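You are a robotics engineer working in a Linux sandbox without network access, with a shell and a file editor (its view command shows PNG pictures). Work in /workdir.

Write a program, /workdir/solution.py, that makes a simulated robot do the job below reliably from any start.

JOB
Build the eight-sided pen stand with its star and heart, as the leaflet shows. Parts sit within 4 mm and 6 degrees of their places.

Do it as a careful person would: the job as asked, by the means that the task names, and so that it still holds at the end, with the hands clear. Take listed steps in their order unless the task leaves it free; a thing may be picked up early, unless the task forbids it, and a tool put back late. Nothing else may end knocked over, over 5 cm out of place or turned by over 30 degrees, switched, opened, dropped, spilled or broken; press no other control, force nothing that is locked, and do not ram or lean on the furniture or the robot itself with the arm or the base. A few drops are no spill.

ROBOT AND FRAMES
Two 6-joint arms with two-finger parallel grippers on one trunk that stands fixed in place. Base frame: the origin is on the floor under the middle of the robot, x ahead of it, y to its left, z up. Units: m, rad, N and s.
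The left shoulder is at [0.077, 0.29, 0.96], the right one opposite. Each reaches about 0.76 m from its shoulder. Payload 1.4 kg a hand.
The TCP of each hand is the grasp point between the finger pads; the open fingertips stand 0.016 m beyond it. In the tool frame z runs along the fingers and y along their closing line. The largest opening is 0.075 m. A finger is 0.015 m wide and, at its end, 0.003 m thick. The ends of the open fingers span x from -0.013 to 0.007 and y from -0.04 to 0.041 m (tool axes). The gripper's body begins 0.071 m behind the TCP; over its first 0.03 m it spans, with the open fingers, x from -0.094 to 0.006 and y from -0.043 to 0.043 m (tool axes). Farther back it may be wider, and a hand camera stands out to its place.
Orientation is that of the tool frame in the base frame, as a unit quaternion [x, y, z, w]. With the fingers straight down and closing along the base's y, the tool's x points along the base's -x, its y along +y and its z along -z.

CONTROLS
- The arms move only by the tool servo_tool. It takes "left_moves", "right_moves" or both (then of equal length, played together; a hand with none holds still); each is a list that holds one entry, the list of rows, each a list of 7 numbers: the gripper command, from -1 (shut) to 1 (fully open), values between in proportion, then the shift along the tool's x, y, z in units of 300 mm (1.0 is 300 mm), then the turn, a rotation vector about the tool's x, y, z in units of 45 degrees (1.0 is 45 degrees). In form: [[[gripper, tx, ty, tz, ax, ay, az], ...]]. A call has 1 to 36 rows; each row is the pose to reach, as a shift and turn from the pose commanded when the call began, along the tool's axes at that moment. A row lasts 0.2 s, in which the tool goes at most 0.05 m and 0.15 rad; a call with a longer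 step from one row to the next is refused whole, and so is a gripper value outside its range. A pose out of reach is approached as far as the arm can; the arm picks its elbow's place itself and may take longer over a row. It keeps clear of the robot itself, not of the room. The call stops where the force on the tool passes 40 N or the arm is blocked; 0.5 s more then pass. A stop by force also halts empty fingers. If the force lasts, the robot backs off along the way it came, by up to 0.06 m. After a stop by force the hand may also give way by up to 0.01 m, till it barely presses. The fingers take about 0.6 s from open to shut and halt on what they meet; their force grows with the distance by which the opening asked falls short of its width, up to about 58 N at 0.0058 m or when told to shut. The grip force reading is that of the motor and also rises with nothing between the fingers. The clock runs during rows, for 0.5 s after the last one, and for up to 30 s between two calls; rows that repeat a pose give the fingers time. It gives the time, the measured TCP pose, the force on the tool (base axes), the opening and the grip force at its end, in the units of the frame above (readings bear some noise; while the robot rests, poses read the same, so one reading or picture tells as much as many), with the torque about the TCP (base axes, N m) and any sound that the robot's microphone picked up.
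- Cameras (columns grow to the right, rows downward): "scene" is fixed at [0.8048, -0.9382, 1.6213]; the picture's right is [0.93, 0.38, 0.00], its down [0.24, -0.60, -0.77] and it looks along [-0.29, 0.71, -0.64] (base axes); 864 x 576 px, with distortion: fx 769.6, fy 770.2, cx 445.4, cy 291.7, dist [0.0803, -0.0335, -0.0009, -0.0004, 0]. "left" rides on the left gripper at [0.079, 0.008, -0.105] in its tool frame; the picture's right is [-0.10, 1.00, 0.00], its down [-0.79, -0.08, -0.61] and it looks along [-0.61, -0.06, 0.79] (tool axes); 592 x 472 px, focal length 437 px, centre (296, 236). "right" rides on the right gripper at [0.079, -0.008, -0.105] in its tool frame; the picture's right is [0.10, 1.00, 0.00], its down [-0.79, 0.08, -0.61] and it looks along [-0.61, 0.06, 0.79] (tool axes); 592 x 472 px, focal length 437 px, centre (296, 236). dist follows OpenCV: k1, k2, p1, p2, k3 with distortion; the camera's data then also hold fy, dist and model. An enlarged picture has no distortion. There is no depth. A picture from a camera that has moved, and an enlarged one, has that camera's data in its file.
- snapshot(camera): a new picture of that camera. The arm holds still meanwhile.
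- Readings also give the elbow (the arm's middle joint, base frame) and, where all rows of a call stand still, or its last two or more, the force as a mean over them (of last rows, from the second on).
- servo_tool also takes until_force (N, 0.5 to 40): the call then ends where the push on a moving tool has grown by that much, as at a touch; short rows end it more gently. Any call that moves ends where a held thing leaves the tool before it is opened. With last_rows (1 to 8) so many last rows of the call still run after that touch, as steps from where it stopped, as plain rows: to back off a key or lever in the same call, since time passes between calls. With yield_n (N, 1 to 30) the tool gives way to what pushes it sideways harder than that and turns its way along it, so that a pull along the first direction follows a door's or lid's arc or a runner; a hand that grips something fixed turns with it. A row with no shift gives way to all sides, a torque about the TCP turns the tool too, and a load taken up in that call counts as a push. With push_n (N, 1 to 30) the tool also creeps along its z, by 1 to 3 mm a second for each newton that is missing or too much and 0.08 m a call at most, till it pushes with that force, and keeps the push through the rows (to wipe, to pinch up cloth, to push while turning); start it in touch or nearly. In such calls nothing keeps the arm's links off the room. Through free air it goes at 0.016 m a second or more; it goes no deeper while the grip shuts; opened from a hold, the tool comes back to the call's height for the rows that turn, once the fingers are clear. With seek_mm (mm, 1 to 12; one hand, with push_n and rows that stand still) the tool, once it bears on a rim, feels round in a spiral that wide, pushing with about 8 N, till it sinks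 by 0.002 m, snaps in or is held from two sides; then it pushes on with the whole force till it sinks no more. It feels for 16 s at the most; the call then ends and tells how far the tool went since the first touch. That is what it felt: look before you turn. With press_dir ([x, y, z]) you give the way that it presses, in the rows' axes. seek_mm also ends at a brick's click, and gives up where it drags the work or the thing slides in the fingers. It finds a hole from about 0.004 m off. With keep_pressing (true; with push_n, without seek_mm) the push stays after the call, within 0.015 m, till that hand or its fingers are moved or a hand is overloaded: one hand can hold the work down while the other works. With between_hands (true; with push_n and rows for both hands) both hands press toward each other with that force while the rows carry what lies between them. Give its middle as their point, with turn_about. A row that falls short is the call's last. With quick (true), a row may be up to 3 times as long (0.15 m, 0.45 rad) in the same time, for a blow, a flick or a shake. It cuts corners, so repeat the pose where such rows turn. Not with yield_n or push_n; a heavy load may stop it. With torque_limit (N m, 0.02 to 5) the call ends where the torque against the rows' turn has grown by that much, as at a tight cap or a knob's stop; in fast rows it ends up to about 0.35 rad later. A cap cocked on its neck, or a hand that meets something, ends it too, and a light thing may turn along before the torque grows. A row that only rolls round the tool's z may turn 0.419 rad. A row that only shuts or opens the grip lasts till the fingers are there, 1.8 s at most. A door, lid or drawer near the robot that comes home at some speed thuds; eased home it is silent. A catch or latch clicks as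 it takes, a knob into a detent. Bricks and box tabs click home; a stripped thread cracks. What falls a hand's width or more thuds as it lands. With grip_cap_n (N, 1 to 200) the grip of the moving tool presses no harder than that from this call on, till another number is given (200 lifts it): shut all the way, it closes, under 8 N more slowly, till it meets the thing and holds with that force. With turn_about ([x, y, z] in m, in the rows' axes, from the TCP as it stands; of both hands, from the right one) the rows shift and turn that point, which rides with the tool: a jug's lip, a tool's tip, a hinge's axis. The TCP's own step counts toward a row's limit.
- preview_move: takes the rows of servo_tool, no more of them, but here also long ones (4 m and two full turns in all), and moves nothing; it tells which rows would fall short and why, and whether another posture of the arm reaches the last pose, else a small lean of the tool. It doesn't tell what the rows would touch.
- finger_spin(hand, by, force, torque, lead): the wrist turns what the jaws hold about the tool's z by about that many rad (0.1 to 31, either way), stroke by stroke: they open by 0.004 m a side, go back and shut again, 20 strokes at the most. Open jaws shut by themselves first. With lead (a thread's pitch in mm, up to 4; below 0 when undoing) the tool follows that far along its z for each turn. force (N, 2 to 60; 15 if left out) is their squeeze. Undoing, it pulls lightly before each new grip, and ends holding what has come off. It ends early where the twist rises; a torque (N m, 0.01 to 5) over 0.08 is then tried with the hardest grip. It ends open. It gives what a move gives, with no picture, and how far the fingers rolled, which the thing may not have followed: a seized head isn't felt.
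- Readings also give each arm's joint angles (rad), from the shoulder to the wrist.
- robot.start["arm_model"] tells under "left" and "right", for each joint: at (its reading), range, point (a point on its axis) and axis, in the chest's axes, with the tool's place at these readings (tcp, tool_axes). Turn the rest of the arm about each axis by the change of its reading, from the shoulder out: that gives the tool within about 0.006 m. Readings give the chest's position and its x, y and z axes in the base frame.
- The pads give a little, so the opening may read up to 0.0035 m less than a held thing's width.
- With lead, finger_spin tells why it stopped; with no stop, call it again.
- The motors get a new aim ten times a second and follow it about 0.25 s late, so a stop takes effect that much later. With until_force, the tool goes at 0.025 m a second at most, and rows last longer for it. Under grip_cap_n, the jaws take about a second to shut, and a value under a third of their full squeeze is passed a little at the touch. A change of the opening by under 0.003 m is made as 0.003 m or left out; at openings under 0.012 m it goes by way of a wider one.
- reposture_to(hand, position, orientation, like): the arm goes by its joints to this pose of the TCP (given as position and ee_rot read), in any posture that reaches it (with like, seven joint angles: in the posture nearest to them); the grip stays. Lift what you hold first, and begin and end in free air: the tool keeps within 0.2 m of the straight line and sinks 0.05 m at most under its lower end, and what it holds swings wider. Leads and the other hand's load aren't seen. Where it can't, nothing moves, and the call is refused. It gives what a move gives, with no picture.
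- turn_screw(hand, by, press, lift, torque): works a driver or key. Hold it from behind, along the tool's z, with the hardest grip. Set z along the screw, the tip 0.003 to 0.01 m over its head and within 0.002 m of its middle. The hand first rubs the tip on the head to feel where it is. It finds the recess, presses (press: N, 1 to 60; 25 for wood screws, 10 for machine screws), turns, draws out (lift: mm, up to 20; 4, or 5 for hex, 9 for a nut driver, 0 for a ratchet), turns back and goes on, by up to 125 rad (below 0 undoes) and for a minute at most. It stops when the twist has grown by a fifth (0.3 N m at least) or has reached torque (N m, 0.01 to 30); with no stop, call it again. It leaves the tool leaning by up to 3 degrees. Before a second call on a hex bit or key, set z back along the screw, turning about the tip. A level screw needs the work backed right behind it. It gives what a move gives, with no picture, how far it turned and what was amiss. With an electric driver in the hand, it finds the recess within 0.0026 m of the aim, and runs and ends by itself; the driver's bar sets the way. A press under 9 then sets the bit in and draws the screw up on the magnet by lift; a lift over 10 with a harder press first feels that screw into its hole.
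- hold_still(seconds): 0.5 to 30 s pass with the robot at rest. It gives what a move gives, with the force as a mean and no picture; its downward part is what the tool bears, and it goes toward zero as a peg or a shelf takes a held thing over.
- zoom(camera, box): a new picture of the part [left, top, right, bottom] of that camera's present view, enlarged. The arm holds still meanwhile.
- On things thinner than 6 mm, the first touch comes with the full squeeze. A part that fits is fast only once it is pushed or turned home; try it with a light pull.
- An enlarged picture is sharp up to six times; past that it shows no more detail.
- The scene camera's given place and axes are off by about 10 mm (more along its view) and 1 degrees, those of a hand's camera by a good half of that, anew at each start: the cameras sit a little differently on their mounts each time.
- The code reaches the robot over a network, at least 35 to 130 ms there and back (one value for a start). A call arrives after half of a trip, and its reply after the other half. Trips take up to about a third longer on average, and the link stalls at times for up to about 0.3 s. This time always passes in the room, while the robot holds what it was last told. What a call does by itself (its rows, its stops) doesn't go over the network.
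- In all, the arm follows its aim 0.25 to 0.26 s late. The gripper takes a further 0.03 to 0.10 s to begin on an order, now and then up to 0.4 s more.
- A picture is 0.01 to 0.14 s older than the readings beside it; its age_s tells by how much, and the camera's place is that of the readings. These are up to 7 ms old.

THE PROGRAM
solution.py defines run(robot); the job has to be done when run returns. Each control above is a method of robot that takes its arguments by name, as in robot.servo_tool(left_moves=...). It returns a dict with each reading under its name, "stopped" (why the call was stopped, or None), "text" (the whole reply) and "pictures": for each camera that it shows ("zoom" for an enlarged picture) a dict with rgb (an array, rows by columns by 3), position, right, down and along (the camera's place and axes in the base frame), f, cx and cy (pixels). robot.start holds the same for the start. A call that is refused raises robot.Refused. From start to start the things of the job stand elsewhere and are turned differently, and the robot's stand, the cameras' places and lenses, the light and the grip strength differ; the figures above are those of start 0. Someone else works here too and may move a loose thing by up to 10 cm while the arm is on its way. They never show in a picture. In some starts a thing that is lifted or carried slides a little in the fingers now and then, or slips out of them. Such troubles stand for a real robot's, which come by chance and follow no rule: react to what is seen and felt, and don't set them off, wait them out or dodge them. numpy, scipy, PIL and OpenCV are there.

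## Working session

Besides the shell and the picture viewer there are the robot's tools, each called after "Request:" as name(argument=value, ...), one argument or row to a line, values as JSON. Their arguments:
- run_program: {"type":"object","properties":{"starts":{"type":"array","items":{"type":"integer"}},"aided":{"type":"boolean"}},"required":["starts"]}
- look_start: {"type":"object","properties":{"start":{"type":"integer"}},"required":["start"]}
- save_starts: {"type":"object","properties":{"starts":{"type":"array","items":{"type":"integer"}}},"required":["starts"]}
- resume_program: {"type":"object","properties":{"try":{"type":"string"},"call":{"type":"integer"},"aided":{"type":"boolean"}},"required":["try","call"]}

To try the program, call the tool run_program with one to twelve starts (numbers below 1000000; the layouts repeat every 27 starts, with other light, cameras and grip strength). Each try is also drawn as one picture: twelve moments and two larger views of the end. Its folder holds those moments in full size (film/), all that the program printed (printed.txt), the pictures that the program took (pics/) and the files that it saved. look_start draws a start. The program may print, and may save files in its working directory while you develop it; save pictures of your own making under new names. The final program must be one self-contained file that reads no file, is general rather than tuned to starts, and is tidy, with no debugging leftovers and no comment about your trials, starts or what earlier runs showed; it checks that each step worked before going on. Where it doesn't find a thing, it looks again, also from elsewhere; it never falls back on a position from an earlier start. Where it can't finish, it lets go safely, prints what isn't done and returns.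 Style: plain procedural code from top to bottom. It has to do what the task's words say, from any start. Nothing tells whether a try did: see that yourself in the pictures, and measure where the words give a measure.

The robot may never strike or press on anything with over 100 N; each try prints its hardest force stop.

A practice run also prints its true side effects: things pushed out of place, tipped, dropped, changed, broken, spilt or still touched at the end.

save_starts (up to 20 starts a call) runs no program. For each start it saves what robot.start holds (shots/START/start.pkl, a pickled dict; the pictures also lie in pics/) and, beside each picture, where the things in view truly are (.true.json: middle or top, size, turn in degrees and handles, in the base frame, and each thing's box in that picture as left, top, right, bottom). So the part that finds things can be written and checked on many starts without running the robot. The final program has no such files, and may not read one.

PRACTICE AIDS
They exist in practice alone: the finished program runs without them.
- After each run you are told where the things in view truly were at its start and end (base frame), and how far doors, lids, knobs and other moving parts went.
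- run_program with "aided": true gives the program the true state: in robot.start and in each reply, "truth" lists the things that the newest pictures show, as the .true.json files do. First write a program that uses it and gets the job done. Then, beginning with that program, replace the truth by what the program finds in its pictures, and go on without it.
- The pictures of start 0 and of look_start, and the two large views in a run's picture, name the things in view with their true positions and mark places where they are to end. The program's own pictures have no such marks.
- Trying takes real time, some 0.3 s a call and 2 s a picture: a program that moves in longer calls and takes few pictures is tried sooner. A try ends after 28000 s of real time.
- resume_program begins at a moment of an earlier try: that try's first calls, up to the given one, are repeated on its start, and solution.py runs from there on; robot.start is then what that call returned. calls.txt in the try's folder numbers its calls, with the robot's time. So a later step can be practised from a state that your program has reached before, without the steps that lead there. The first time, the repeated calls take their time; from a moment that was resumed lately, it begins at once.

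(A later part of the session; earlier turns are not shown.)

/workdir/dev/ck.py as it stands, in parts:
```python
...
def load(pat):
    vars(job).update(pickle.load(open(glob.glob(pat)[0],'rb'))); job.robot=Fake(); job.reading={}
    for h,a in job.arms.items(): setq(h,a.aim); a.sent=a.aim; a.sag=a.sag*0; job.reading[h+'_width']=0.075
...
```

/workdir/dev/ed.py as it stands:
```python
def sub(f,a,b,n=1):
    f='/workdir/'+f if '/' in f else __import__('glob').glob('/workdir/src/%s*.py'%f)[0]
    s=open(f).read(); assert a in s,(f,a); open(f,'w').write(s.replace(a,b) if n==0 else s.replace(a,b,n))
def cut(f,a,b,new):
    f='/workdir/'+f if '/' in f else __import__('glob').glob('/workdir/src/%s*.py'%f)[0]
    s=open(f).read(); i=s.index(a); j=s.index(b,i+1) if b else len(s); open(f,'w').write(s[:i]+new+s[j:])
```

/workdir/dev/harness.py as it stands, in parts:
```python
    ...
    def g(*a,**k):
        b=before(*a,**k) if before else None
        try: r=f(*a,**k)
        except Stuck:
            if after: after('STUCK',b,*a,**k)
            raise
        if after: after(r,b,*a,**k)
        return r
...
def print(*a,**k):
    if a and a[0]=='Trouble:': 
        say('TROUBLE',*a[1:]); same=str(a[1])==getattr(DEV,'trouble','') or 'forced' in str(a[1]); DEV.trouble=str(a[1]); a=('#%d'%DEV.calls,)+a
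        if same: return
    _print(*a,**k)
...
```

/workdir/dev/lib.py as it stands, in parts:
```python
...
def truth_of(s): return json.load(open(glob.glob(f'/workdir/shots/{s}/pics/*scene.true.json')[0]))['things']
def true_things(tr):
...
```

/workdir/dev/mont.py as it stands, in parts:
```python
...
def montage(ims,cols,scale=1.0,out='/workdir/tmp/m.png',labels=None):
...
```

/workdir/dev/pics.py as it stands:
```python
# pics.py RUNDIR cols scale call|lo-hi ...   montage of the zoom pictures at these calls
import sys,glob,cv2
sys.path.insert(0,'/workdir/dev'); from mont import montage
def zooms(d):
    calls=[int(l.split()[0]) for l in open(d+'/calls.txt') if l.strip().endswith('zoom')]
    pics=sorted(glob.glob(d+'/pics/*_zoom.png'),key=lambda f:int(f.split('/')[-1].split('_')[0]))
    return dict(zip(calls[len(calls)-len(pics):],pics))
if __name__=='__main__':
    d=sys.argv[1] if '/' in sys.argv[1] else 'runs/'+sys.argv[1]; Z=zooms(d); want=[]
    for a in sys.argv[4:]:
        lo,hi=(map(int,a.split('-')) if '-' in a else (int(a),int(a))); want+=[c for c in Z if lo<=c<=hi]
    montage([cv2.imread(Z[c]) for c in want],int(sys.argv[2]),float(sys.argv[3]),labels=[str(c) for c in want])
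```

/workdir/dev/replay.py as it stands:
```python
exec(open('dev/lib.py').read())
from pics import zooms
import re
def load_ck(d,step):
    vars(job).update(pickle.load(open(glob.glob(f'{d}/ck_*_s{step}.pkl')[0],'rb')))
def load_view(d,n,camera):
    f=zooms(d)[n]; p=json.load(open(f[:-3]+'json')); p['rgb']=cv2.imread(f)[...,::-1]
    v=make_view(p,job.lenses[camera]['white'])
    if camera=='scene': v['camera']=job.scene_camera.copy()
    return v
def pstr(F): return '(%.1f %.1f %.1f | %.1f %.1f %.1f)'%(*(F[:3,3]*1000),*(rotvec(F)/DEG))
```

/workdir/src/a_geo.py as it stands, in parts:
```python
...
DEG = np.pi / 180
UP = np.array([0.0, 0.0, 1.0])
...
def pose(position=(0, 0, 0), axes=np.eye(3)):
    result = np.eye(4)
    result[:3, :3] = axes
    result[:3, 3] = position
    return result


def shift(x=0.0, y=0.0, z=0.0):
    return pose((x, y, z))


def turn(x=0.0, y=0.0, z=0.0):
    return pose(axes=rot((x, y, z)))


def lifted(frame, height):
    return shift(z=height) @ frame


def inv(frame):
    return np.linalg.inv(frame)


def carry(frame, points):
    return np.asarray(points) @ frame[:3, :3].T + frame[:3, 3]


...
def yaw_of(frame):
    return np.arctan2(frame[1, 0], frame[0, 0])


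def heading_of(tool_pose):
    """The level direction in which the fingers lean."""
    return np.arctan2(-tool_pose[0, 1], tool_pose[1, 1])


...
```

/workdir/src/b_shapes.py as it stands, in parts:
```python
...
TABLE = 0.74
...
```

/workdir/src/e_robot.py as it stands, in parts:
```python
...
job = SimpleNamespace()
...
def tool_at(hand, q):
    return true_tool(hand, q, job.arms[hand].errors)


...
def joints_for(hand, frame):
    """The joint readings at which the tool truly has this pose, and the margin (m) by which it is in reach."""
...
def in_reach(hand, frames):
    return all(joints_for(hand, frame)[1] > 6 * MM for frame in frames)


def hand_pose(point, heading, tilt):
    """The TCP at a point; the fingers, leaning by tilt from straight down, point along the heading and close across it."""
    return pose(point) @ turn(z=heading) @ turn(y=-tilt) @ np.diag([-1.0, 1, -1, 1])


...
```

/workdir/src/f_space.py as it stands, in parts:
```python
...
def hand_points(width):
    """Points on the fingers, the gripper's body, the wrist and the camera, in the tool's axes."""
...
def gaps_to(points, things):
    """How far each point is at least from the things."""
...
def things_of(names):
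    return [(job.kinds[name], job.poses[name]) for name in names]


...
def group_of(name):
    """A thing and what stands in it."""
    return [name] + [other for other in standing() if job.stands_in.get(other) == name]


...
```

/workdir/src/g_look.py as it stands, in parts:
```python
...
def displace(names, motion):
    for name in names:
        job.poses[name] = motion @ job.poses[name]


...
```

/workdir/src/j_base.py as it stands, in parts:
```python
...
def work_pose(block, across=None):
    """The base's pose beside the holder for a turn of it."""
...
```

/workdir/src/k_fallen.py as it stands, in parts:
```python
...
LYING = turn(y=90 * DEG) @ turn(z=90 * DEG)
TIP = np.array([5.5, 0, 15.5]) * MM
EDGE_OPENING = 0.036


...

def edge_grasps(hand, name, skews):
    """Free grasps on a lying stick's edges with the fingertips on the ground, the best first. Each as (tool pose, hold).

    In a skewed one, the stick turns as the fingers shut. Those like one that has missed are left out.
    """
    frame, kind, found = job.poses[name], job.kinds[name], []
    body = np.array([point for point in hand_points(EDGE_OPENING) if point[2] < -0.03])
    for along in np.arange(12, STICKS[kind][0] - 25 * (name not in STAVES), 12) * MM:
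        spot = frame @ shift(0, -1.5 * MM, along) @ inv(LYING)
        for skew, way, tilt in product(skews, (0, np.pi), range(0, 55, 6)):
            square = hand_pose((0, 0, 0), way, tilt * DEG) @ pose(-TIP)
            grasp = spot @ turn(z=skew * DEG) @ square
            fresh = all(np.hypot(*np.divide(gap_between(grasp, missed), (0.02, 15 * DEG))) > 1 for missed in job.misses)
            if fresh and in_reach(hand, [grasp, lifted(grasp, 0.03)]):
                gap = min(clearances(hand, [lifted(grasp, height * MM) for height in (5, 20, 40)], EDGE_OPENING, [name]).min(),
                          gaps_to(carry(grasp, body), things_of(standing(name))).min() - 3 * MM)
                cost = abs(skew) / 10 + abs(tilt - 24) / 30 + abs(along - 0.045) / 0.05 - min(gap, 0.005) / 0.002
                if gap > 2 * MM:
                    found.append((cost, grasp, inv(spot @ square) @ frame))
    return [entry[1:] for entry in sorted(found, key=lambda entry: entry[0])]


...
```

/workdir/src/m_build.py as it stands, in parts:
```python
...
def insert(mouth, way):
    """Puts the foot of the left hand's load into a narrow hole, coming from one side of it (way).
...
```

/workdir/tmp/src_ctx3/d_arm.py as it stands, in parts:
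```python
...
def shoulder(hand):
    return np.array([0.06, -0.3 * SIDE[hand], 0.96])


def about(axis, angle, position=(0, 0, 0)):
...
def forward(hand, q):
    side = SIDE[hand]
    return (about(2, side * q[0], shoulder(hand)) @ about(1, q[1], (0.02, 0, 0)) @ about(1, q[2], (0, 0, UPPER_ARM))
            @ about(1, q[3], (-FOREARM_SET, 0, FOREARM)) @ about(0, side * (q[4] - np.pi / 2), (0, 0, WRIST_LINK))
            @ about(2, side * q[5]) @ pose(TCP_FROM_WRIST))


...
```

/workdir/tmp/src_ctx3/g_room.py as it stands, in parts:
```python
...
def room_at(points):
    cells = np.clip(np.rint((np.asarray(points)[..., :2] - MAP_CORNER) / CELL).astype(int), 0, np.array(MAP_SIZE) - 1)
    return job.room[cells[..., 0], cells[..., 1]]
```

Request:
run_program(
  starts=[81,83,85,88,91,95],
  aided=true,
)

```text
start 81: the program ran to its end; ended at 1116 s after 542 calls; force stops 0; side effects: none; picture: runs/037_start81/film.png
truly, at the start (base frame, m): pen stand base middle [0.555, -0.056, 0.76], turned -142.0 degrees; card liner middle [0.673, -0.108, 0.776], turned -8.0 degrees; eight-sided rim middle [0.658, -0.268, 0.749], turned 27.0 degrees; card star middle [0.468, 0.087, 0.814], turned -58.0 degrees; card heart middle [0.498, 0.035, 0.784], turned -58.0 degrees; plain stave middle [0.309, -0.017, 0.803], turned -58.0 degrees; green stave middle [0.348, 0.008, 0.803], turned -58.0 degrees; plain stave middle [0.377, -0.038, 0.803], turned -58.0 degrees; green stave middle [0.338, -0.062, 0.803], turned -58.0 degrees; plain stave middle [0.416, -0.013, 0.803], turned -58.0 degrees; green stave middle [0.387, 0.033, 0.803], turned -58.0 degrees; plain stave middle [0.426, 0.057, 0.803], turned -58.0 degrees; green stave middle [0.455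, 0.011, 0.803], turned -58.0 degrees; stave holder middle [0.399, 0.008, 0.75], turned -58.0 degrees; pen stand leaflet middle [0.712, 0.113, 0.873], turned -43.0 degrees
truly, at the end (base frame, m): pen stand base middle [0.505, -0.11, 0.76], turned 92.0 degrees; card liner middle [0.505, -0.085, 0.806], turned -53.0 degrees; eight-sided rim middle [0.658, -0.268, 0.749], turned 27.0 degrees; card star middle [0.468, 0.088, 0.814], turned -58.0 degrees; card heart middle [0.498, 0.036, 0.784], turned -58.0 degrees; plain stave middle [0.504, -0.053, 0.811], turned 2.0 degrees; green stave middle [0.348, 0.009, 0.803], turned -58.0 degrees; plain stave middle [0.538, -0.083, 0.811], turned 92.0 degrees; green stave middle [0.557, 0.058, 0.742], turned -129.0 degrees; plain stave middle [0.474, -0.085, 0.811], turned -88.0 degrees; green stave middle [0.387, 0.034, 0.803], turned -58.0 degrees; plain stave middle [0.506, -0.116, 0.811], turned 2.0 degrees; green stave middle [0.455, 0.012, 0.803], turned -58.0 degrees; stave holder middle [0.399, 0.009, 0.75], turned -58.0 degrees
#0 DROPS [3, 7, 8, 9]
#113 Trouble: the left hand missed the plain part
#428 Trouble: the fallen green part cannot be taken up
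#541 NOT RECOVERED 7 on table 12
#541 GAVE UP stave 5 is in
#542 FINAL 5 parts; off: ['plst r34 a-90 z14 t3']
#542 end 909s

start 83: the program ran to its end; ended at 535 s after 299 calls; force stops 0; side effects: none; picture: runs/037_start83/film.png
truly, at the start (base frame, m): pen stand base middle [0.595, -0.016, 0.76], turned 151.0 degrees; card liner middle [0.517, -0.155, 0.776], turned 156.0 degrees; eight-sided rim middle [0.701, -0.173, 0.749], turned -37.0 degrees; card star middle [0.447, 0.199, 0.814], turned -34.0 degrees; card heart middle [0.496, 0.164, 0.784], turned -34.0 degrees; plain stave middle [0.344, 0.041, 0.803], turned -34.0 degrees; green stave middle [0.369, 0.079, 0.803], turned -34.0 degrees; plain stave middle [0.414, 0.048, 0.803], turned -34.0 degrees; green stave middle [0.388, 0.01, 0.803], turned -34.0 degrees; plain stave middle [0.44, 0.087, 0.803], turned -34.0 degrees; green stave middle [0.395, 0.117, 0.803], turned -34.0 degrees; plain stave middle [0.421, 0.155, 0.803], turned -34.0 degrees; green stave middle [0.466, 0.125, 0.803], turned -34.0 degrees; stave holder middle [0.416, 0.1, 0.75], turned -34.0 degrees; pen stand leaflet middle [0.707, 0.18, 0.873], turned -51.0 degrees
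truly, at the end (base frame, m): pen stand base middle [0.519, -0.035, 0.76], turned 98.0 degrees; card liner middle [0.516, -0.01, 0.806], turned 124.0 degrees; eight-sided rim middle [0.701, -0.173, 0.749], turned -37.0 degrees; card star middle [0.447, 0.2, 0.814], turned -34.0 degrees; card heart middle [0.495, 0.164, 0.784], turned -34.0 degrees; plain stave middle [0.511, 0.022, 0.811], turned 8.0 degrees; green stave middle [0.369, 0.079, 0.803], turned -34.0 degrees; plain stave middle [0.548, -0.005, 0.811], turned -82.0 degrees; green stave middle [0.572, 0.119, 0.742], turned -5.0 degrees; plain stave middle [0.484, -0.014, 0.811], turned -82.0 degrees; green stave middle [0.395, 0.117, 0.803], turned -34.0 degrees; plain stave middle [0.52, -0.043, 0.811], turned 8.0 degrees; green stave middle [0.466, 0.125, 0.803], turned -34.0 degrees; stave holder middle [0.416, 0.1, 0.75], turned -34.0 degrees; pen stand leaflet middle [0.738, 0.186, 0.873], turned -45.0 degrees
#0 DROPS [7, 8, 9, 10]
#269 Trouble: the left hand missed the green part
#283 STOP stopped in row 25 (left hand): the arm was blocked (hand on something outside); the commanded pose is now the measured one
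#283 Trouble: the left arm was stopped: stopped in row 25 (left hand): the arm was blocked (hand on something outside); the commanded pose is now the measured one
#294 STOP stopped in row 24 (left hand): the arm was blocked (hand on something outside); the commanded pose is now the measured one
#294 Trouble: the left arm was stopped: stopped in row 24 (left hand): the arm was blocked (hand on something outside); the commanded pose is now the measured one
#298 NOT RECOVERED 7 on table 12
#298 GAVE UP stave 5 is in
#299 FINAL 5 parts; off: ['plst r34 a180 z14 t3']
#299 end 475s

start 85: the program ran to its end; ended at 1085 s after 695 calls; force stops 0; side effects: none; picture: runs/037_start85/film.png
truly, at the start (base frame, m): pen stand base middle [0.642, -0.039, 0.76], turned -132.0 degrees; card liner middle [0.778, -0.102, 0.776], turned -32.0 degrees; eight-sided rim middle [0.672, -0.201, 0.749], turned -4.0 degrees; card star middle [0.539, 0.214, 0.814], turned -45.0 degrees; card heart middle [0.58, 0.171, 0.784], turned -45.0 degrees; plain stave middle [0.408, 0.077, 0.803], turned -45.0 degrees; green stave middle [0.44, 0.11, 0.803], turned -45.0 degrees; plain stave middle [0.479, 0.072, 0.803], turned -45.0 degrees; green stave middle [0.447, 0.04, 0.803], turned -45.0 degrees; plain stave middle [0.511, 0.105, 0.803], turned -45.0 degrees; green stave middle [0.473, 0.143, 0.803], turned -45.0 degrees; plain stave middle [0.505, 0.176, 0.803], turned -45.0 degrees; green stave middle [0.543, 0.138, 0.803], turned -45.0 degrees; stave holder middle [0.49, 0.122, 0.75], turned -45.0 degrees
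truly, at the end (base frame, m): pen stand base middle [0.556, -0.015, 0.76], turned 19.0 degrees; card liner middle [0.581, -0.006, 0.806], turned -158.0 degrees; eight-sided rim middle [0.672, -0.201, 0.749], turned -4.0 degrees; card star middle [0.539, 0.217, 0.814], turned -45.0 degrees; card heart middle [0.579, 0.172, 0.784], turned -45.0 degrees; plain stave middle [0.612, 0.004, 0.811], turned -71.0 degrees; green stave middle [0.596, 0.024, 0.811], turned -26.0 degrees; plain stave middle [0.591, -0.036, 0.811], turned -162.0 degrees; green stave middle [0.611, -0.022, 0.811], turned 64.0 degrees; plain stave middle [0.57, 0.026, 0.811], turned -161.0 degrees; green stave middle [0.649, -0.123, 0.75], turned 160.0 degrees; plain stave middle [0.166, 0.083, 0.048], turned 32.0 degrees; green stave middle [0.552, 0.007, 0.811], turned -116.0 degrees; stave holder middle [0.488, 0.124, 0.75], turned -45.0 degrees
#0 DROPS [4, 6, 7, 10]
#295 Trouble: the plain part is lost
#374 NOT RECOVERED 6 on table 11
#621 Trouble: the green part is lost
#694 NOT RECOVERED 10 on table 12
#694 GAVE UP stave 8 is in
#695 FINAL 7 parts; off: ['grst r34 a44 z14 t3', 'grst r34 a-46 z14 t3', 'plst r34 a89 z14 t3']
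#695 end 1032s

start 88: the program ran to its end; ended at 1063 s after 753 calls; force stops 0; side effects: ps heart on the floor; picture: runs/037_start88/film.png
truly, at the start (base frame, m): pen stand base middle [0.517, -0.011, 0.76], turned -145.0 degrees; card liner middle [0.762, -0.132, 0.776], turned 11.0 degrees; eight-sided rim middle [0.626, -0.208, 0.749], turned 92.0 degrees; card star middle [0.456, 0.212, 0.814], turned -40.0 degrees; card heart middle [0.501, 0.173, 0.784], turned -40.0 degrees; plain stave middle [0.338, 0.065, 0.803], turned -40.0 degrees; green stave middle [0.367, 0.1, 0.803], turned -40.0 degrees; plain stave middle [0.408, 0.066, 0.803], turned -40.0 degrees; green stave middle [0.379, 0.03, 0.803], turned -40.0 degrees; plain stave middle [0.438, 0.101, 0.803], turned -40.0 degrees; green stave middle [0.396, 0.136, 0.803], turned -40.0 degrees; plain stave middle [0.425, 0.171, 0.803], turned -40.0 degrees; green stave middle [0.467, 0.137, 0.803], turned -40.0 degrees; stave holder middle [0.415, 0.116, 0.75], turned -40.0 degrees
truly, at the end (base frame, m): pen stand base middle [0.497, -0.017, 0.76], turned 12.0 degrees; card liner middle [0.522, -0.011, 0.806], turned -102.0 degrees; eight-sided rim middle [0.522, -0.011, 0.866], turned 101.0 degrees; card star middle [0.441, -0.004, 0.823], turned 12.0 degrees; card heart middle [0.469, -0.368, 0.003], turned -157.0 degrees; plain stave middle [0.552, -0.005, 0.811], turned -78.0 degrees; green stave middle [0.181, 0.131, 0.048], turned 122.0 degrees; plain stave middle [0.529, -0.042, 0.811], turned -167.0 degrees; green stave middle [0.549, -0.028, 0.811], turned -123.0 degrees; plain stave middle [0.516, 0.019, 0.811], turned -168.0 degrees; green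 stave middle [0.505, -0.038, 0.811], turned -33.0 degrees; plain stave middle [0.166, 0.01, 0.048], turned 14.0 degrees; green stave middle [0.496, 0.006, 0.811], turned -123.0 degrees; stave holder middle [0.414, 0.117, 0.75], turned -40.0 degrees
#0 DROPS [6, 9, 10, 13]
#240 Trouble: the plain part is lost
#331 NOT RECOVERED 6 on table 11
#445 Trouble: the left hand finds no free way
#471 Trouble: the green part is lost
#494 NOT RECOVERED 9 on table 11
#691 Trouble: the heart part is lost
#752 NOT RECOVERED 13 on table 11
#753 FINAL 9 parts; off: []
#753 end 1136s

start 91: the program ran to its end; ended at 749 s after 400 calls; force stops 0; side effects: none; picture: runs/037_start91/film.png
truly, at the start (base frame, m): pen stand base middle [0.603, 0.008, 0.76], turned 174.0 degrees; card liner middle [0.493, -0.129, 0.776], turned -15.0 degrees; eight-sided rim middle [0.661, -0.198, 0.749], turned 102.0 degrees; card star middle [0.515, 0.225, 0.814], turned -45.0 degrees; card heart middle [0.556, 0.181, 0.784], turned -45.0 degrees; plain stave middle [0.384, 0.089, 0.803], turned -45.0 degrees; green stave middle [0.416, 0.121, 0.803], turned -45.0 degrees; plain stave middle [0.454, 0.083, 0.803], turned -45.0 degrees; green stave middle [0.422, 0.051, 0.803], turned -45.0 degrees; plain stave middle [0.487, 0.116, 0.803], turned -45.0 degrees; green stave middle [0.449, 0.154, 0.803], turned -45.0 degrees; plain stave middle [0.481, 0.186, 0.803], turned -45.0 degrees; green stave middle [0.519, 0.148, 0.803], turned -45.0 degrees; stave holder middle [0.466, 0.133, 0.75], turned -45.0 degrees; pen stand leaflet middle [0.734, 0.182, 0.873], turned -45.0 degrees
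truly, at the end (base frame, m): pen stand base middle [0.523, -0.004, 0.76], turned 18.0 degrees; card liner middle [0.548, 0.004, 0.806], turned -135.0 degrees; eight-sided rim middle [0.661, -0.198, 0.749], turned 102.0 degrees; card star middle [0.515, 0.228, 0.814], turned -45.0 degrees; card heart middle [0.555, 0.183, 0.784], turned -45.0 degrees; plain stave middle [0.58, 0.014, 0.811], turned -72.0 degrees; green stave middle [0.607, 0.119, 0.742], turned -170.0 degrees; plain stave middle [0.558, -0.028, 0.811], turned -162.0 degrees; green stave middle [0.578, -0.011, 0.811], turned -117.0 degrees; plain stave middle [0.539, 0.034, 0.811], turned -162.0 degrees; green stave middle [0.447, 0.156, 0.803], turned -45.0 degrees; plain stave middle [0.516, -0.006, 0.811], turned -72.0 degrees; green stave middle [0.518, 0.019, 0.811], turned -117.0 degrees; stave holder middle [0.464, 0.135, 0.75], turned -45.0 degrees; pen stand leaflet middle [0.739, 0.185, 0.873], turned -45.0 degrees
#0 DROPS [8, 9, 10, 12]
#369 STOP stopped in row 16 (left hand): the arm was blocked (hand on something outside); the commanded pose is now the measured one
#369 Trouble: the left arm was stopped: stopped in row 16 (left hand): the arm was blocked (hand on something outside); the commanded pose is now the measured one
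#382 STOP stopped in row 20 (left hand): the arm was blocked (hand on something outside); the commanded pose is now the measured one
#382 Trouble: the left arm was stopped: stopped in row 20 (left hand): the arm was blocked (hand on something outside); the commanded pose is now the measured one
#395 STOP stopped in row 16 (left hand): the arm was blocked (hand on something outside); the commanded pose is now the measured one
#395 Trouble: the left arm was stopped: stopped in row 16 (left hand): the arm was blocked (hand on something outside); the commanded pose is now the measured one
#399 NOT RECOVERED 9 on table 12
#399 GAVE UP stave 7 is in
#400 FINAL 7 parts; off: ['plst r34 a-1 z14 t3', 'grst r34 a-44 z14 t3', 'plst r33 a180 z14 t3', 'grst r33 a135 z14 t3']
#400 end 631s

start 95: the program ran to its end; ended at 358 s after 268 calls; force stops 0; side effects: none; picture: runs/037_start95/film.png
truly, at the start (base frame, m): pen stand base middle [0.595, -0.086, 0.76], turned 99.0 degrees; card liner middle [0.55, -0.28, 0.776], turned 51.0 degrees; eight-sided rim middle [0.689, -0.273, 0.749], turned 88.0 degrees; card star middle [0.485, 0.162, 0.814], turned -36.0 degrees; card heart middle [0.533, 0.125, 0.784], turned -36.0 degrees; plain stave middle [0.376, 0.008, 0.803], turned -36.0 degrees; green stave middle [0.403, 0.046, 0.803], turned -36.0 degrees; plain stave middle [0.447, 0.014, 0.803], turned -36.0 degrees; green stave middle [0.42, -0.024, 0.803], turned -36.0 degrees; plain stave middle [0.474, 0.051, 0.803], turned -36.0 degrees; green stave middle [0.431, 0.083, 0.803], turned -36.0 degrees; plain stave middle [0.458, 0.12, 0.803], turned -36.0 degrees; green stave middle [0.501, 0.088, 0.803], turned -36.0 degrees; stave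 holder middle [0.451, 0.064, 0.75], turned -36.0 degrees; pen stand leaflet middle [0.734, 0.111, 0.873], turned -45.0 degrees
truly, at the end (base frame, m): pen stand base middle [0.532, -0.069, 0.76], turned 57.0 degrees; card liner middle [0.546, -0.046, 0.806], turned 67.0 degrees; eight-sided rim middle [0.689, -0.273, 0.749], turned 88.0 degrees; card star middle [0.486, 0.163, 0.814], turned -36.0 degrees; card heart middle [0.533, 0.125, 0.784], turned -36.0 degrees; plain stave middle [0.376, 0.009, 0.803], turned -36.0 degrees; green stave middle [0.403, 0.046, 0.803], turned -36.0 degrees; plain stave middle [0.563, -0.021, 0.811], turned -32.0 degrees; green stave middle [0.419, -0.023, 0.803], turned -36.0 degrees; plain stave middle [0.418, -0.128, 0.742], turned 59.0 degrees; green stave middle [0.43, 0.083, 0.803], turned -36.0 degrees; plain stave middle [0.458, 0.12, 0.803], turned -36.0 degrees; green stave middle [0.501, 0.088, 0.803], turned -36.0 degrees; stave holder middle [0.45, 0.065, 0.75], turned -36.0 degrees
#0 DROPS [4, 5, 6, 9]
#57 Trouble: the liner is not where it was
#180 Trouble: the plain part is lost
#262 Trouble: the right hand missed the plain part
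#267 NOT RECOVERED 4 on table 12
#267 GAVE UP stave 2 is in
#268 FINAL 2 parts; off: []
#268 end 383s
```

```bash
cd /workdir && for s in 81 83 85 88 91 95; do echo "--- $s"; awk '/DROP /{f=1;n=0} /=====/{f=0} f' runs/037_start$s/log.txt | grep -E "DROP|fallen|edges|laid|passed|TROUBLE" | grep -v "forced\|is lost" | sed -E 's/array\(//g; s/ +/ /g; s/passed(.{0,14}).*/passed\1/; s/(False).*/\1/; s/(width [0-9.]+) .*/\1/' | cut -c1-125 | awk '{k=$0; sub(/^#[0-9]+/,"",k); if (k!=p) print; p=k}' | head -22; done; python3 - <<'EOF'
import cv2,glob,sys
sys.path.insert(0,'/workdir/dev'); from mont import montage
ims=[cv2.imread(sorted(glob.glob('/workdir/runs/037_start%d/film/*'%s))[k])[60:380,150:600] for s,k in ((81,-1),(83,-1),(83,-2),(91,-1),(85,-1),(95,-1))]
montage(ims,3,1.3)
EOF
```

```text
--- 81
#93 DROP stave 1 22 25 (10.8 -61.3 94.2 | -6.7 -2.9 179.8)
#107 fallen stave 1 True [554.2 51.7 742. ] [-8.7 99.6 0.6] up 1.00 ([0.542, 0.063, 0.742], 4.0, 90)
#113 edges left STUCK tilt 30 width 0.0
#113 TROUBLE the left hand missed the plain part
#125 fallen stave 1 True [554.2 52. 741.8] [-8.6 99.6 -0.2] up 1.00 ([0.542, 0.063, 0.742], 4.0, 90)
#131 edges left STUCK tilt 48 width 0.0
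#131 TROUBLE the left hand missed the plain part
#143 fallen stave 1 True [554.2 51.6 742.1] [-8.6 99.6 0.7] up 1.00 ([0.542, 0.063, 0.742], 4.0, 90)
#150 edges left tilt 24 width 0.0185
#156 laid left 
#163 fallen stave 1 True [ 439.3 -170.2 741.4] [-76.5 64.4 0.3] up 1.00 ([0.426, -0.159, 0.742], 49.0, 90)
#169 edges right tilt 18 width 0.0187
#183 passed 0.0029 ([0.5,
#368 DROP stave 0 23 26 (47.7 -36.3 101.3 | 3.8 4.3 -135.2)
#379 fallen stave 0 True [606.9 87.3 741.5] [-58.7 80.9 0.1] up 1.00 ([0.595, 0.096, 0.742], -144.0, 90)
#386 edges left tilt 30 width 0.0185
#392 laid left 
#396 fallen stave 0 True [602. 86.1 740.6] [ 65.8 -75.2 -4.2] up 1.00 ([0.588, 0.097, 0.742], -140.0, 90)
#402 edges left tilt 22 width 0.0185
#408 laid left 
#412 fallen stave 0 True [596.9 12. 742.7] [-51.9 85.5 -0.9] up 1.00 ([0.584, 0.023, 0.742], -149.0, 90)
#418 edges left tilt 37 width 0.0185
--- 83
#252 DROP stave 0 24 24 (48.0 -42.8 57.1 | 4.7 4.8 -134.8)
#263 fallen stave 0 True [561.7 118.2 740.2] [ -7.4 -99.7 -1. ] up 1.00 ([0.568, 0.12, 0.742], -5.0, 90)
#269 edges left STUCK tilt 23 width 0.0
#269 TROUBLE the left hand missed the green part
#278 fallen stave 0 True [565.8 116.6 739.9] [ -7.6 -99.7 -0.6] up 1.00 ([0.572, 0.119, 0.742], -5.0, 90)
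#283 edges left STUCK tilt 42 width 0.036
#283 TROUBLE the left arm was stopped: stopped in row 25 (left hand): the arm was blocked (hand on something outside); the co
#291 fallen stave 0 True [567.1 116.5 738.7] [ -7.4 -99.7 -0.7] up 1.00 ([0.572, 0.119, 0.742], -5.0, 90)
#294 edges left STUCK tilt 30 width 0.036
#294 TROUBLE the left arm was stopped: stopped in row 24 (left hand): the arm was blocked (hand on something outside); the co
--- 85
#136 DROP stave 2 19 19 (4.3 64.6 56.0 | -8.2 2.8 179.5)
#147 fallen stave 2 True [ 510. -107.4 741.7] [-28.7 -95.8 0.1] up 1.00 ([0.511, -0.119, 0.742], -16.0, 90)
#153 edges right tilt 24 width 0.0186
#167 passed 0.003 ([0.4, 
#253 DROP stave 7 24 27 (-65.0 8.3 105.0 | 4.1 1.6 -90.0)
#295 fallen stave 7 False
#402 DROP stave 0 16 16 (46.4 -40.9 56.5 | 4.9 5.3 -134.9)
#413 fallen stave 0 True [608.3 123. 741.3] [64.5 76.4 0.1] up 1.00 ([0.609, 0.111, 0.742], 140.0, 90)
#421 edges right tilt 43 width 0.0186
#427 laid right 
#431 fallen stave 0 True [ 630.3 -126.6 741. ] [93.4 35.7 -0. ] up 1.00 ([0.632, -0.139, 0.742], 111.0, 90)
#438 edges right tilt 24 width 0.0186
#452 passed 0.003 ([ 0.5,
#585 DROP stave 6 23 26 (-54.5 -31.9 86.5 | 3.8 4.2 -45.1)
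#621 fallen stave 6 False
--- 88
#192 DROP stave 7 26 26 (-64.3 3.7 55.1 | 5.6 2.3 -89.8)
#240 fallen stave 7 False
#428 DROP stave 5 25 27 (38.5 51.7 66.0 | 0.1 5.6 -45.0)
#439 fallen stave 5 True [525.4 77. 741.2] [-25.9 -96.6 -0.7] up 1.00 ([0.537, 0.147, 0.742], 165.0, 90)
#445 edges left tilt 24 width 0.0184
#445 laid left STUCK
#445 TROUBLE the left hand finds no free way
#453 laid left 
#471 fallen stave 5 False
#504 DROP stave 6 21 23 (-50.7 -40.5 77.5 | 3.5 3.6 -45.1)
#515 fallen stave 6 True [ 422.2 -126.3 741.6] [-95.9 -28.3 -1.2] up 1.00 ([0.421, -0.101, 0.742], -73.0, 90)
#522 edges right tilt 25 width 0.0184
#535 passed 0.0032 ([0.6,
#658 DROP heart 28 32 (-75.5 -55.0 116.2 | 2.1 -9.9 -0.0)
#691 fallen heart False
--- 91
#276 DROP stave 3 25 25 (-40.7 46.4 54.7 | 7.1 0.1 -134.5)
#287 fallen stave 3 True [407.7 -83.2 741.6] [-51.9 -85.4 0.4] up 1.00 ([0.412, -0.097, 0.742], -31.0, 90)
#293 edges right tilt 24 width 0.0185
#307 passed 0.003 ([0.3, 
#353 DROP stave 5 15 16 (41.2 49.2 56.3 | 0.6 6.9 -44.6)
#364 fallen stave 5 True [603.6 130.7 742. ] [-17.1 98.5 -0.2] up 1.00 ([0.607, 0.119, 0.742], -170.0, 90)
#369 edges left STUCK tilt 42 width 0.036
#369 TROUBLE the left arm was stopped: stopped in row 16 (left hand): the arm was blocked (hand on something outside); the co
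#377 fallen stave 5 True [603.6 130.9 742. ] [-17.1 98.5 -0.1] up 1.00 ([0.607, 0.119, 0.742], -170.0, 90)
#382 edges left STUCK tilt 42 width 0.036
#382 TROUBLE the left arm was stopped: stopped in row 20 (left hand): the arm was blocked (hand on something outside); the co
#390 fallen stave 5 True [603.6 130.9 741.9] [-17.1 98.5 -0.2] up 1.00 ([0.607, 0.119, 0.742], -170.0, 90)
#395 edges left STUCK tilt 42 width 0.036
#395 TROUBLE the left arm was stopped: stopped in row 16 (left hand): the arm was blocked (hand on something outside); the co
--- 95
#132 DROP stave 2 18 19 (-64.5 4.9 61.1 | 5.8 2.4 -89.9)
#180 fallen stave 2 False
#257 fallen stave 2 True [ 417.9 -127.3 756.6] [-81.8 57.5 -0.1] up 1.00 ([0.418, -0.128, 0.75], -35.0, 90)
#262 edges right STUCK tilt 24 width 0.0
#262 TROUBLE the right hand missed the plain part
```

View /workdir/tmp/m.png

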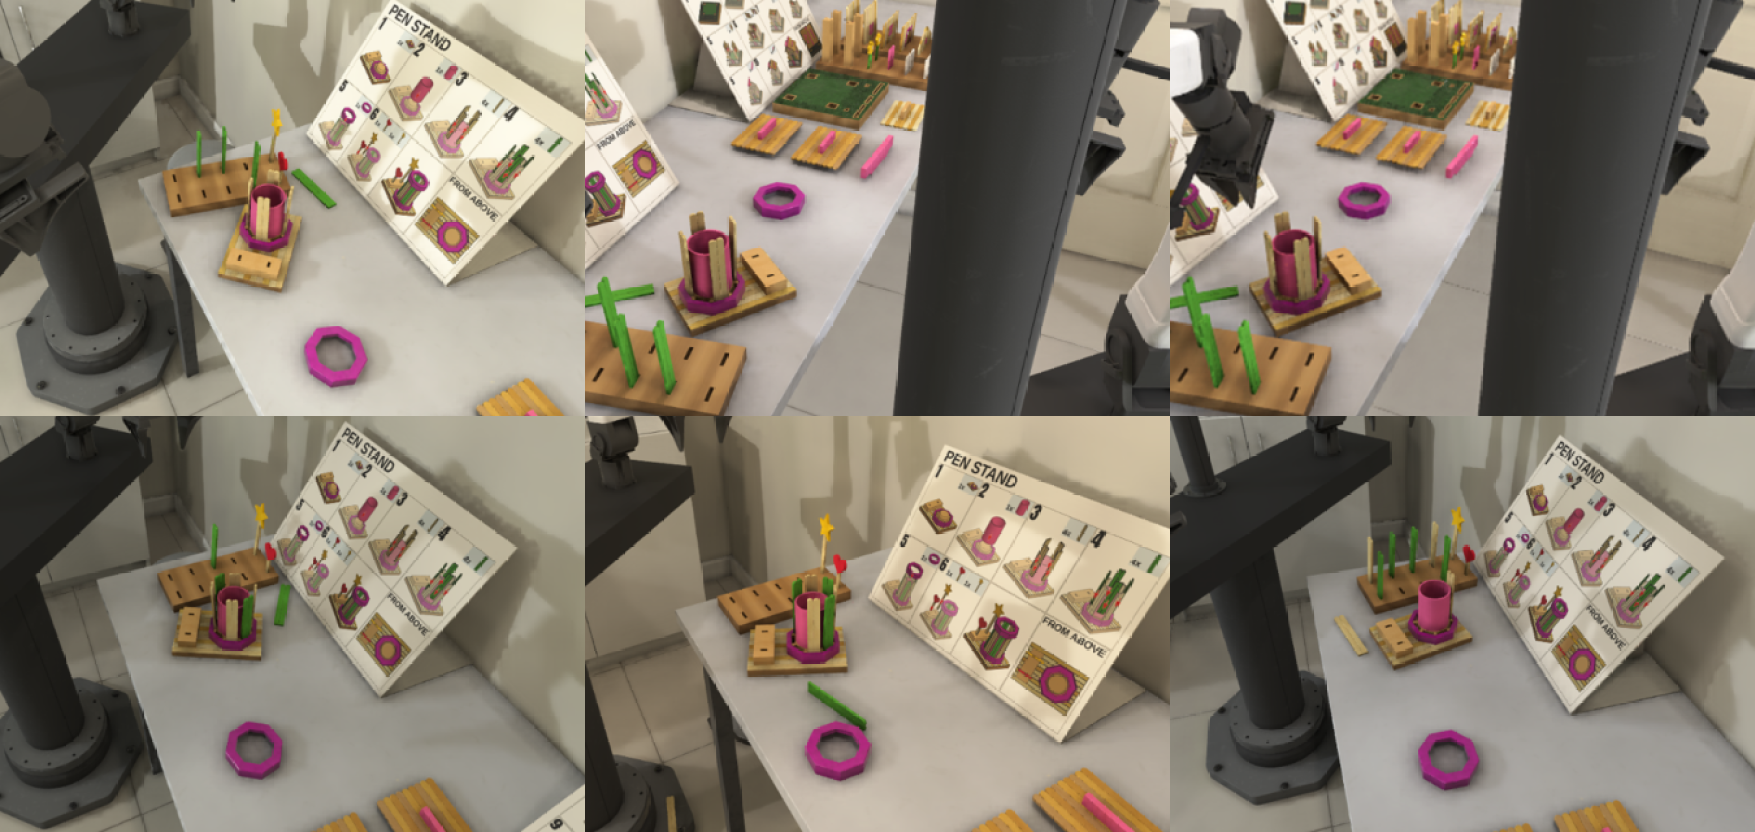

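```bash
cd /workdir && cat > tmp/t.py <<'EOF'
exec(open('dev/replay.py').read())
def setq(hand,q):
    T=forward(hand,q); job.reading[hand+'_position']=T[:3,3]; job.reading[hand+'_ee_rot']=Rotation.from_matrix(T[:3,:3]).as_quat(); job.reading[hand+'_width']=0.075
for d,step,ns in (('037_start81',3,(112,130,149)),('037_start83',7,(268,283,294)),('037_start91',9,(369,382))):
    load_ck('runs/'+d,step); job.reading={}; H=job.poses['holder']
    ys=np.arange(0,0.3,0.002); print(d,'room ends',[int(1000*ys[np.argmax(room_at(carry(H,np.c_[0*ys+x,ys,0*ys]))<=0)]) for x in np.arange(-0.1,0.4,0.04)],'yaw %.0f'%(yaw_of(H)/DEG),H[:2,3])
    for e in pickle.load(open('runs/'+d+'/log.pkl','rb')):
        if e['n'] in ns:
            T=tool_at(e['hand'],e['q']); A=tool_at(e['hand'],e['aim']); P=carry(T,hand_points(0.036)); g=gaps_to(P,things_of(['holder','star','heart'])); Q=carry(inv(H),P)*1000; k=(Q[:,1]-0.5*Q[:,2]).argmax()
            print('  ',e['n'],'tip',(carry(T,TIP)*1000).round(1),'aim',(carry(A,TIP)*1000).round(1),e['F'],'head %.0f'%(heading_of(T)/DEG),'gap %.1f'%(g.min()*1000),'far',Q[k].round())
t=[t for t in json.load(open(glob.glob('shots/2/pics/*scene.true.json')[0]))['things'] if 'leaflet' in t['name']] if glob.glob('shots/2/pics/*scene.true.json') else None
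print(t)
for s in range(20):
    tr=truth_of(s); H=dict(true_things(tr))['holder']; L=[t for t in (tr['things'] if isinstance(tr,dict) else tr) if 'leaflet' in t['name']]
    if L: print(s,(carry(inv(H),L[0]['centre'])*1000).round(),round(L[0]['yaw']-yaw_of(H)/DEG),L[0]['size'],end='; ')
EOF
python3 tmp/t.py 2>&1 | cut -c1-1500
```

```text
037_start81 room ends [0, 170, 180, 190, 198, 210, 222, 236, 248, 250, 268, 0, 0] yaw -57 [ 0.4116 -0.0028]
   112 tip [552.2  67.  744.6] aim [552.9  66.8 736.6] [-1.  -0.6  3.2] head -85 gap 8.6 far [-104.  243.   80.]
   130 tip [552.7  34.1 762. ] aim [554.9  43.1 736.3] [-7.2 -4.1 13.9] head -85 gap 7.3 far [-92. 231.  46.]
   149 tip [548.1  91.4 740.7] aim [550.8  90.6 736.9] [-0.7 -1.3  7.1] head -85 gap 9.1 far [-118.  249.   92.]
037_start83 room ends [0, 2, 126, 146, 202, 162, 140, 122, 112, 98, 80, 72, 76] yaw -34 [0.4086 0.1124]
   268 tip [562.9 139.4 749.4] aim [563.2 139.  734.9] [-3.  -2.4  7.3] head -94 gap 13.3 far [ 62. 237. 102.]
   283 tip [548.6 119.  780.3] aim [548.6 119.  780.3] [-1.   0.4  0.8] head -92 gap 12.5 far [ 48. 230.  88.]
   294 tip [576.6 169.7 787. ] aim [576.6 169.7 787. ] [-3.9  1.4  0.7] head -92 gap 23.8 far [ 50. 267. 140.]
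037_start91 room ends [138, 150, 138, 124, 110, 114, 110, 100, 94, 122, 120, 120, 132] yaw -46 [0.4615 0.1465]
   369 tip [596.4 103.3 763.6] aim [596.4 103.3 763.6] [-2.  -0.1 -0.1] head -78 gap 17.2 far [  3. 170.  68.]
   382 tip [605.5 100.9 771. ] aim [605.5 100.9 771. ] [-6.5  0.6  1.9] head -79 gap 23.3 far [ 11. 175.  75.]
[]
0 [ 77. 321. 133.] 15 [0.42, 0.193, 0.265]; 1 [120. 303. 133.] 0 [0.42, 0.193, 0.265]; 3 [205. 259. 133.] -5 [0.42, 0.193, 0.265]; 6 [139. 241. 133.] 2 [0.42, 0.193, 0.265]; 7 [208. 237. 133.] -8 [0.42, 0.193, 0.265]; 10 [155. 224. 133.] 0 [0.42, 0.193, 0.265]; 12 [182. 273. 133.] -8 [0.42, 0.193, 0.265]; 16 [174. 299. 133.] 2 [0.42, 0.193, 0.265]; 17 [197. 244. 133.] -4 [0.42, 0.193, 0.265]; 
```

```bash
cd /workdir && cat > tmp/e.py <<'EOF'
exec(open('dev/ed.py').read())
sub('k_','EDGE_OPENING = 0.036','EDGE_OPENING = 0.036\nSKEWS = ((0,), (20, -20), (35, -35), (48, -48))')
sub('k_','def edge_grasps','''def clear_of_leaflet(points):
    """Whether the points keep off the leaflet, which leans back from where the free table ends beyond the holder."""
    feet = points - np.outer(0.35 * (points[:, 2] - TABLE), job.poses["holder"][:3, 1])
    return not ((carry(inv(job.poses["holder"]), feet)[:, 1] > 0.115) & (room_at(feet) == 0)).any()


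def edge_grasps''')
sub('k_','if fresh and in_reach(hand, [grasp, lifted(grasp, 0.03)]):','if fresh and in_reach(hand, [grasp, lifted(grasp, 0.03)]) and clear_of_leaflet(carry(grasp, body)):')
EOF
python3 tmp/e.py; cat > tmp/t.py <<'EOF'
exec(open('dev/replay.py').read())
def setq(hand,q):
    T=forward(hand,q); job.reading[hand+'_position']=T[:3,3]; job.reading[hand+'_ee_rot']=Rotation.from_matrix(T[:3,:3]).as_quat(); job.reading[hand+'_width']=0.075
for d,step,name,p,v in (('037_start81',3,'stave 1',(554,52),(-.087,.996)),('037_start81',7,'stave 0',(607,87),(-.587,.809)),('037_start83',7,'stave 0',(562,118),(-.074,-.997)),('037_start91',9,'stave 5',(604,131),(-.171,.985)),('036_start90',9,'stave 5',(622,146),(-.214,.977)),('037_start88',9,'stave 5',(525,77),(-.259,-.966)),('036_start96',3,'stave 1',(606,76),(.64,.77))):
    load_ck('runs/'+d,step); job.reading={}; job.misses=[]
    displace(group_of('base'),work_pose(job.turns[(step-3)//2])@inv(job.poses['base']))
    for h in job.arms:
        spot = shoulder(h) + 0.26 * turn(z=-18 * DEG)[:3, 0] + 0.04 * UP; setq(h,joints_for(h,hand_pose(spot, np.arctan2(*(job.focus - spot)[1::-1]), 15 * DEG))[0])
    job.stands_in.pop(name,None); job.poses[name]=about(2,np.arctan2(v[1],v[0]),(p[0]/1000,p[1]/1000,.742))@LYING@shift(z=-.057)
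    out=[[len(edge_grasps(h,name,sk)) for sk in SKEWS] for h in job.arms]
    b=job.poses['base']
    for dx,dy in ((0.1,0),(0.15,-0.03)):
        displace(group_of('base'),pose(job.poses['holder'][:3,:3]@(dx,dy,0))@b@inv(job.poses['base']))
        out.append([len(edge_grasps('right',name,sk)) for sk in SKEWS])
    print(d,step,out,flush=True)
EOF
python3 tmp/t.py;  awk '$1>="#439" && $1<="#456"' runs/037_start88/log.txt | cut -c1-120 | head
```

```text
037_start81 3 [[0, 0, 0, 1], [0, 0, 0, 0], [0, 0, 0, 0], [0, 0, 0, 0]]
037_start81 7 [[0, 0, 0, 0], [0, 0, 0, 0], [0, 0, 0, 0], [0, 0, 0, 0]]
037_start83 7 [[4, 2, 7, 14], [0, 0, 0, 2], [0, 16, 20, 16], [0, 17, 20, 16]]
037_start91 9 [[0, 0, 10, 15], [0, 0, 0, 0], [0, 0, 0, 3], [0, 0, 3, 8]]
036_start90 9 [[0, 2, 0, 6], [0, 0, 0, 0], [0, 0, 0, 0], [0, 0, 0, 0]]
037_start88 9 [[1, 11, 25, 24], [0, 4, 4, 11], [20, 36, 23, 21], [30, 45, 23, 21]]
036_start96 3 [[0, 0, 4, 1], [0, 1, 2, 1], [20, 15, 10, 6], [20, 23, 11, 6]]
#44   refit base True 0.85 (-0.0 -0.0 -0.0 | -0.0 -0.0 -0.0)
#439   fallen stave 5 True [525.4  77.  741.2] [-25.9 -96.6  -0.7] up 1.00 ([0.537, 0.147, 0.742], 165.0, 90)
#445   edges left  tilt 24 width 0.0184 (0.0 14.9 46.7 | 51.3 51.3 -79.0)
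#445   laid left STUCK
#445 TROUBLE the left hand finds no free way
#445 REGROUP
#450 SOUND heard: thud, thud
#453   laid left 
#454   refit base True 0.96 (0.0 0.0 -0.0 | -0.0 -0.0 -0.1)
```

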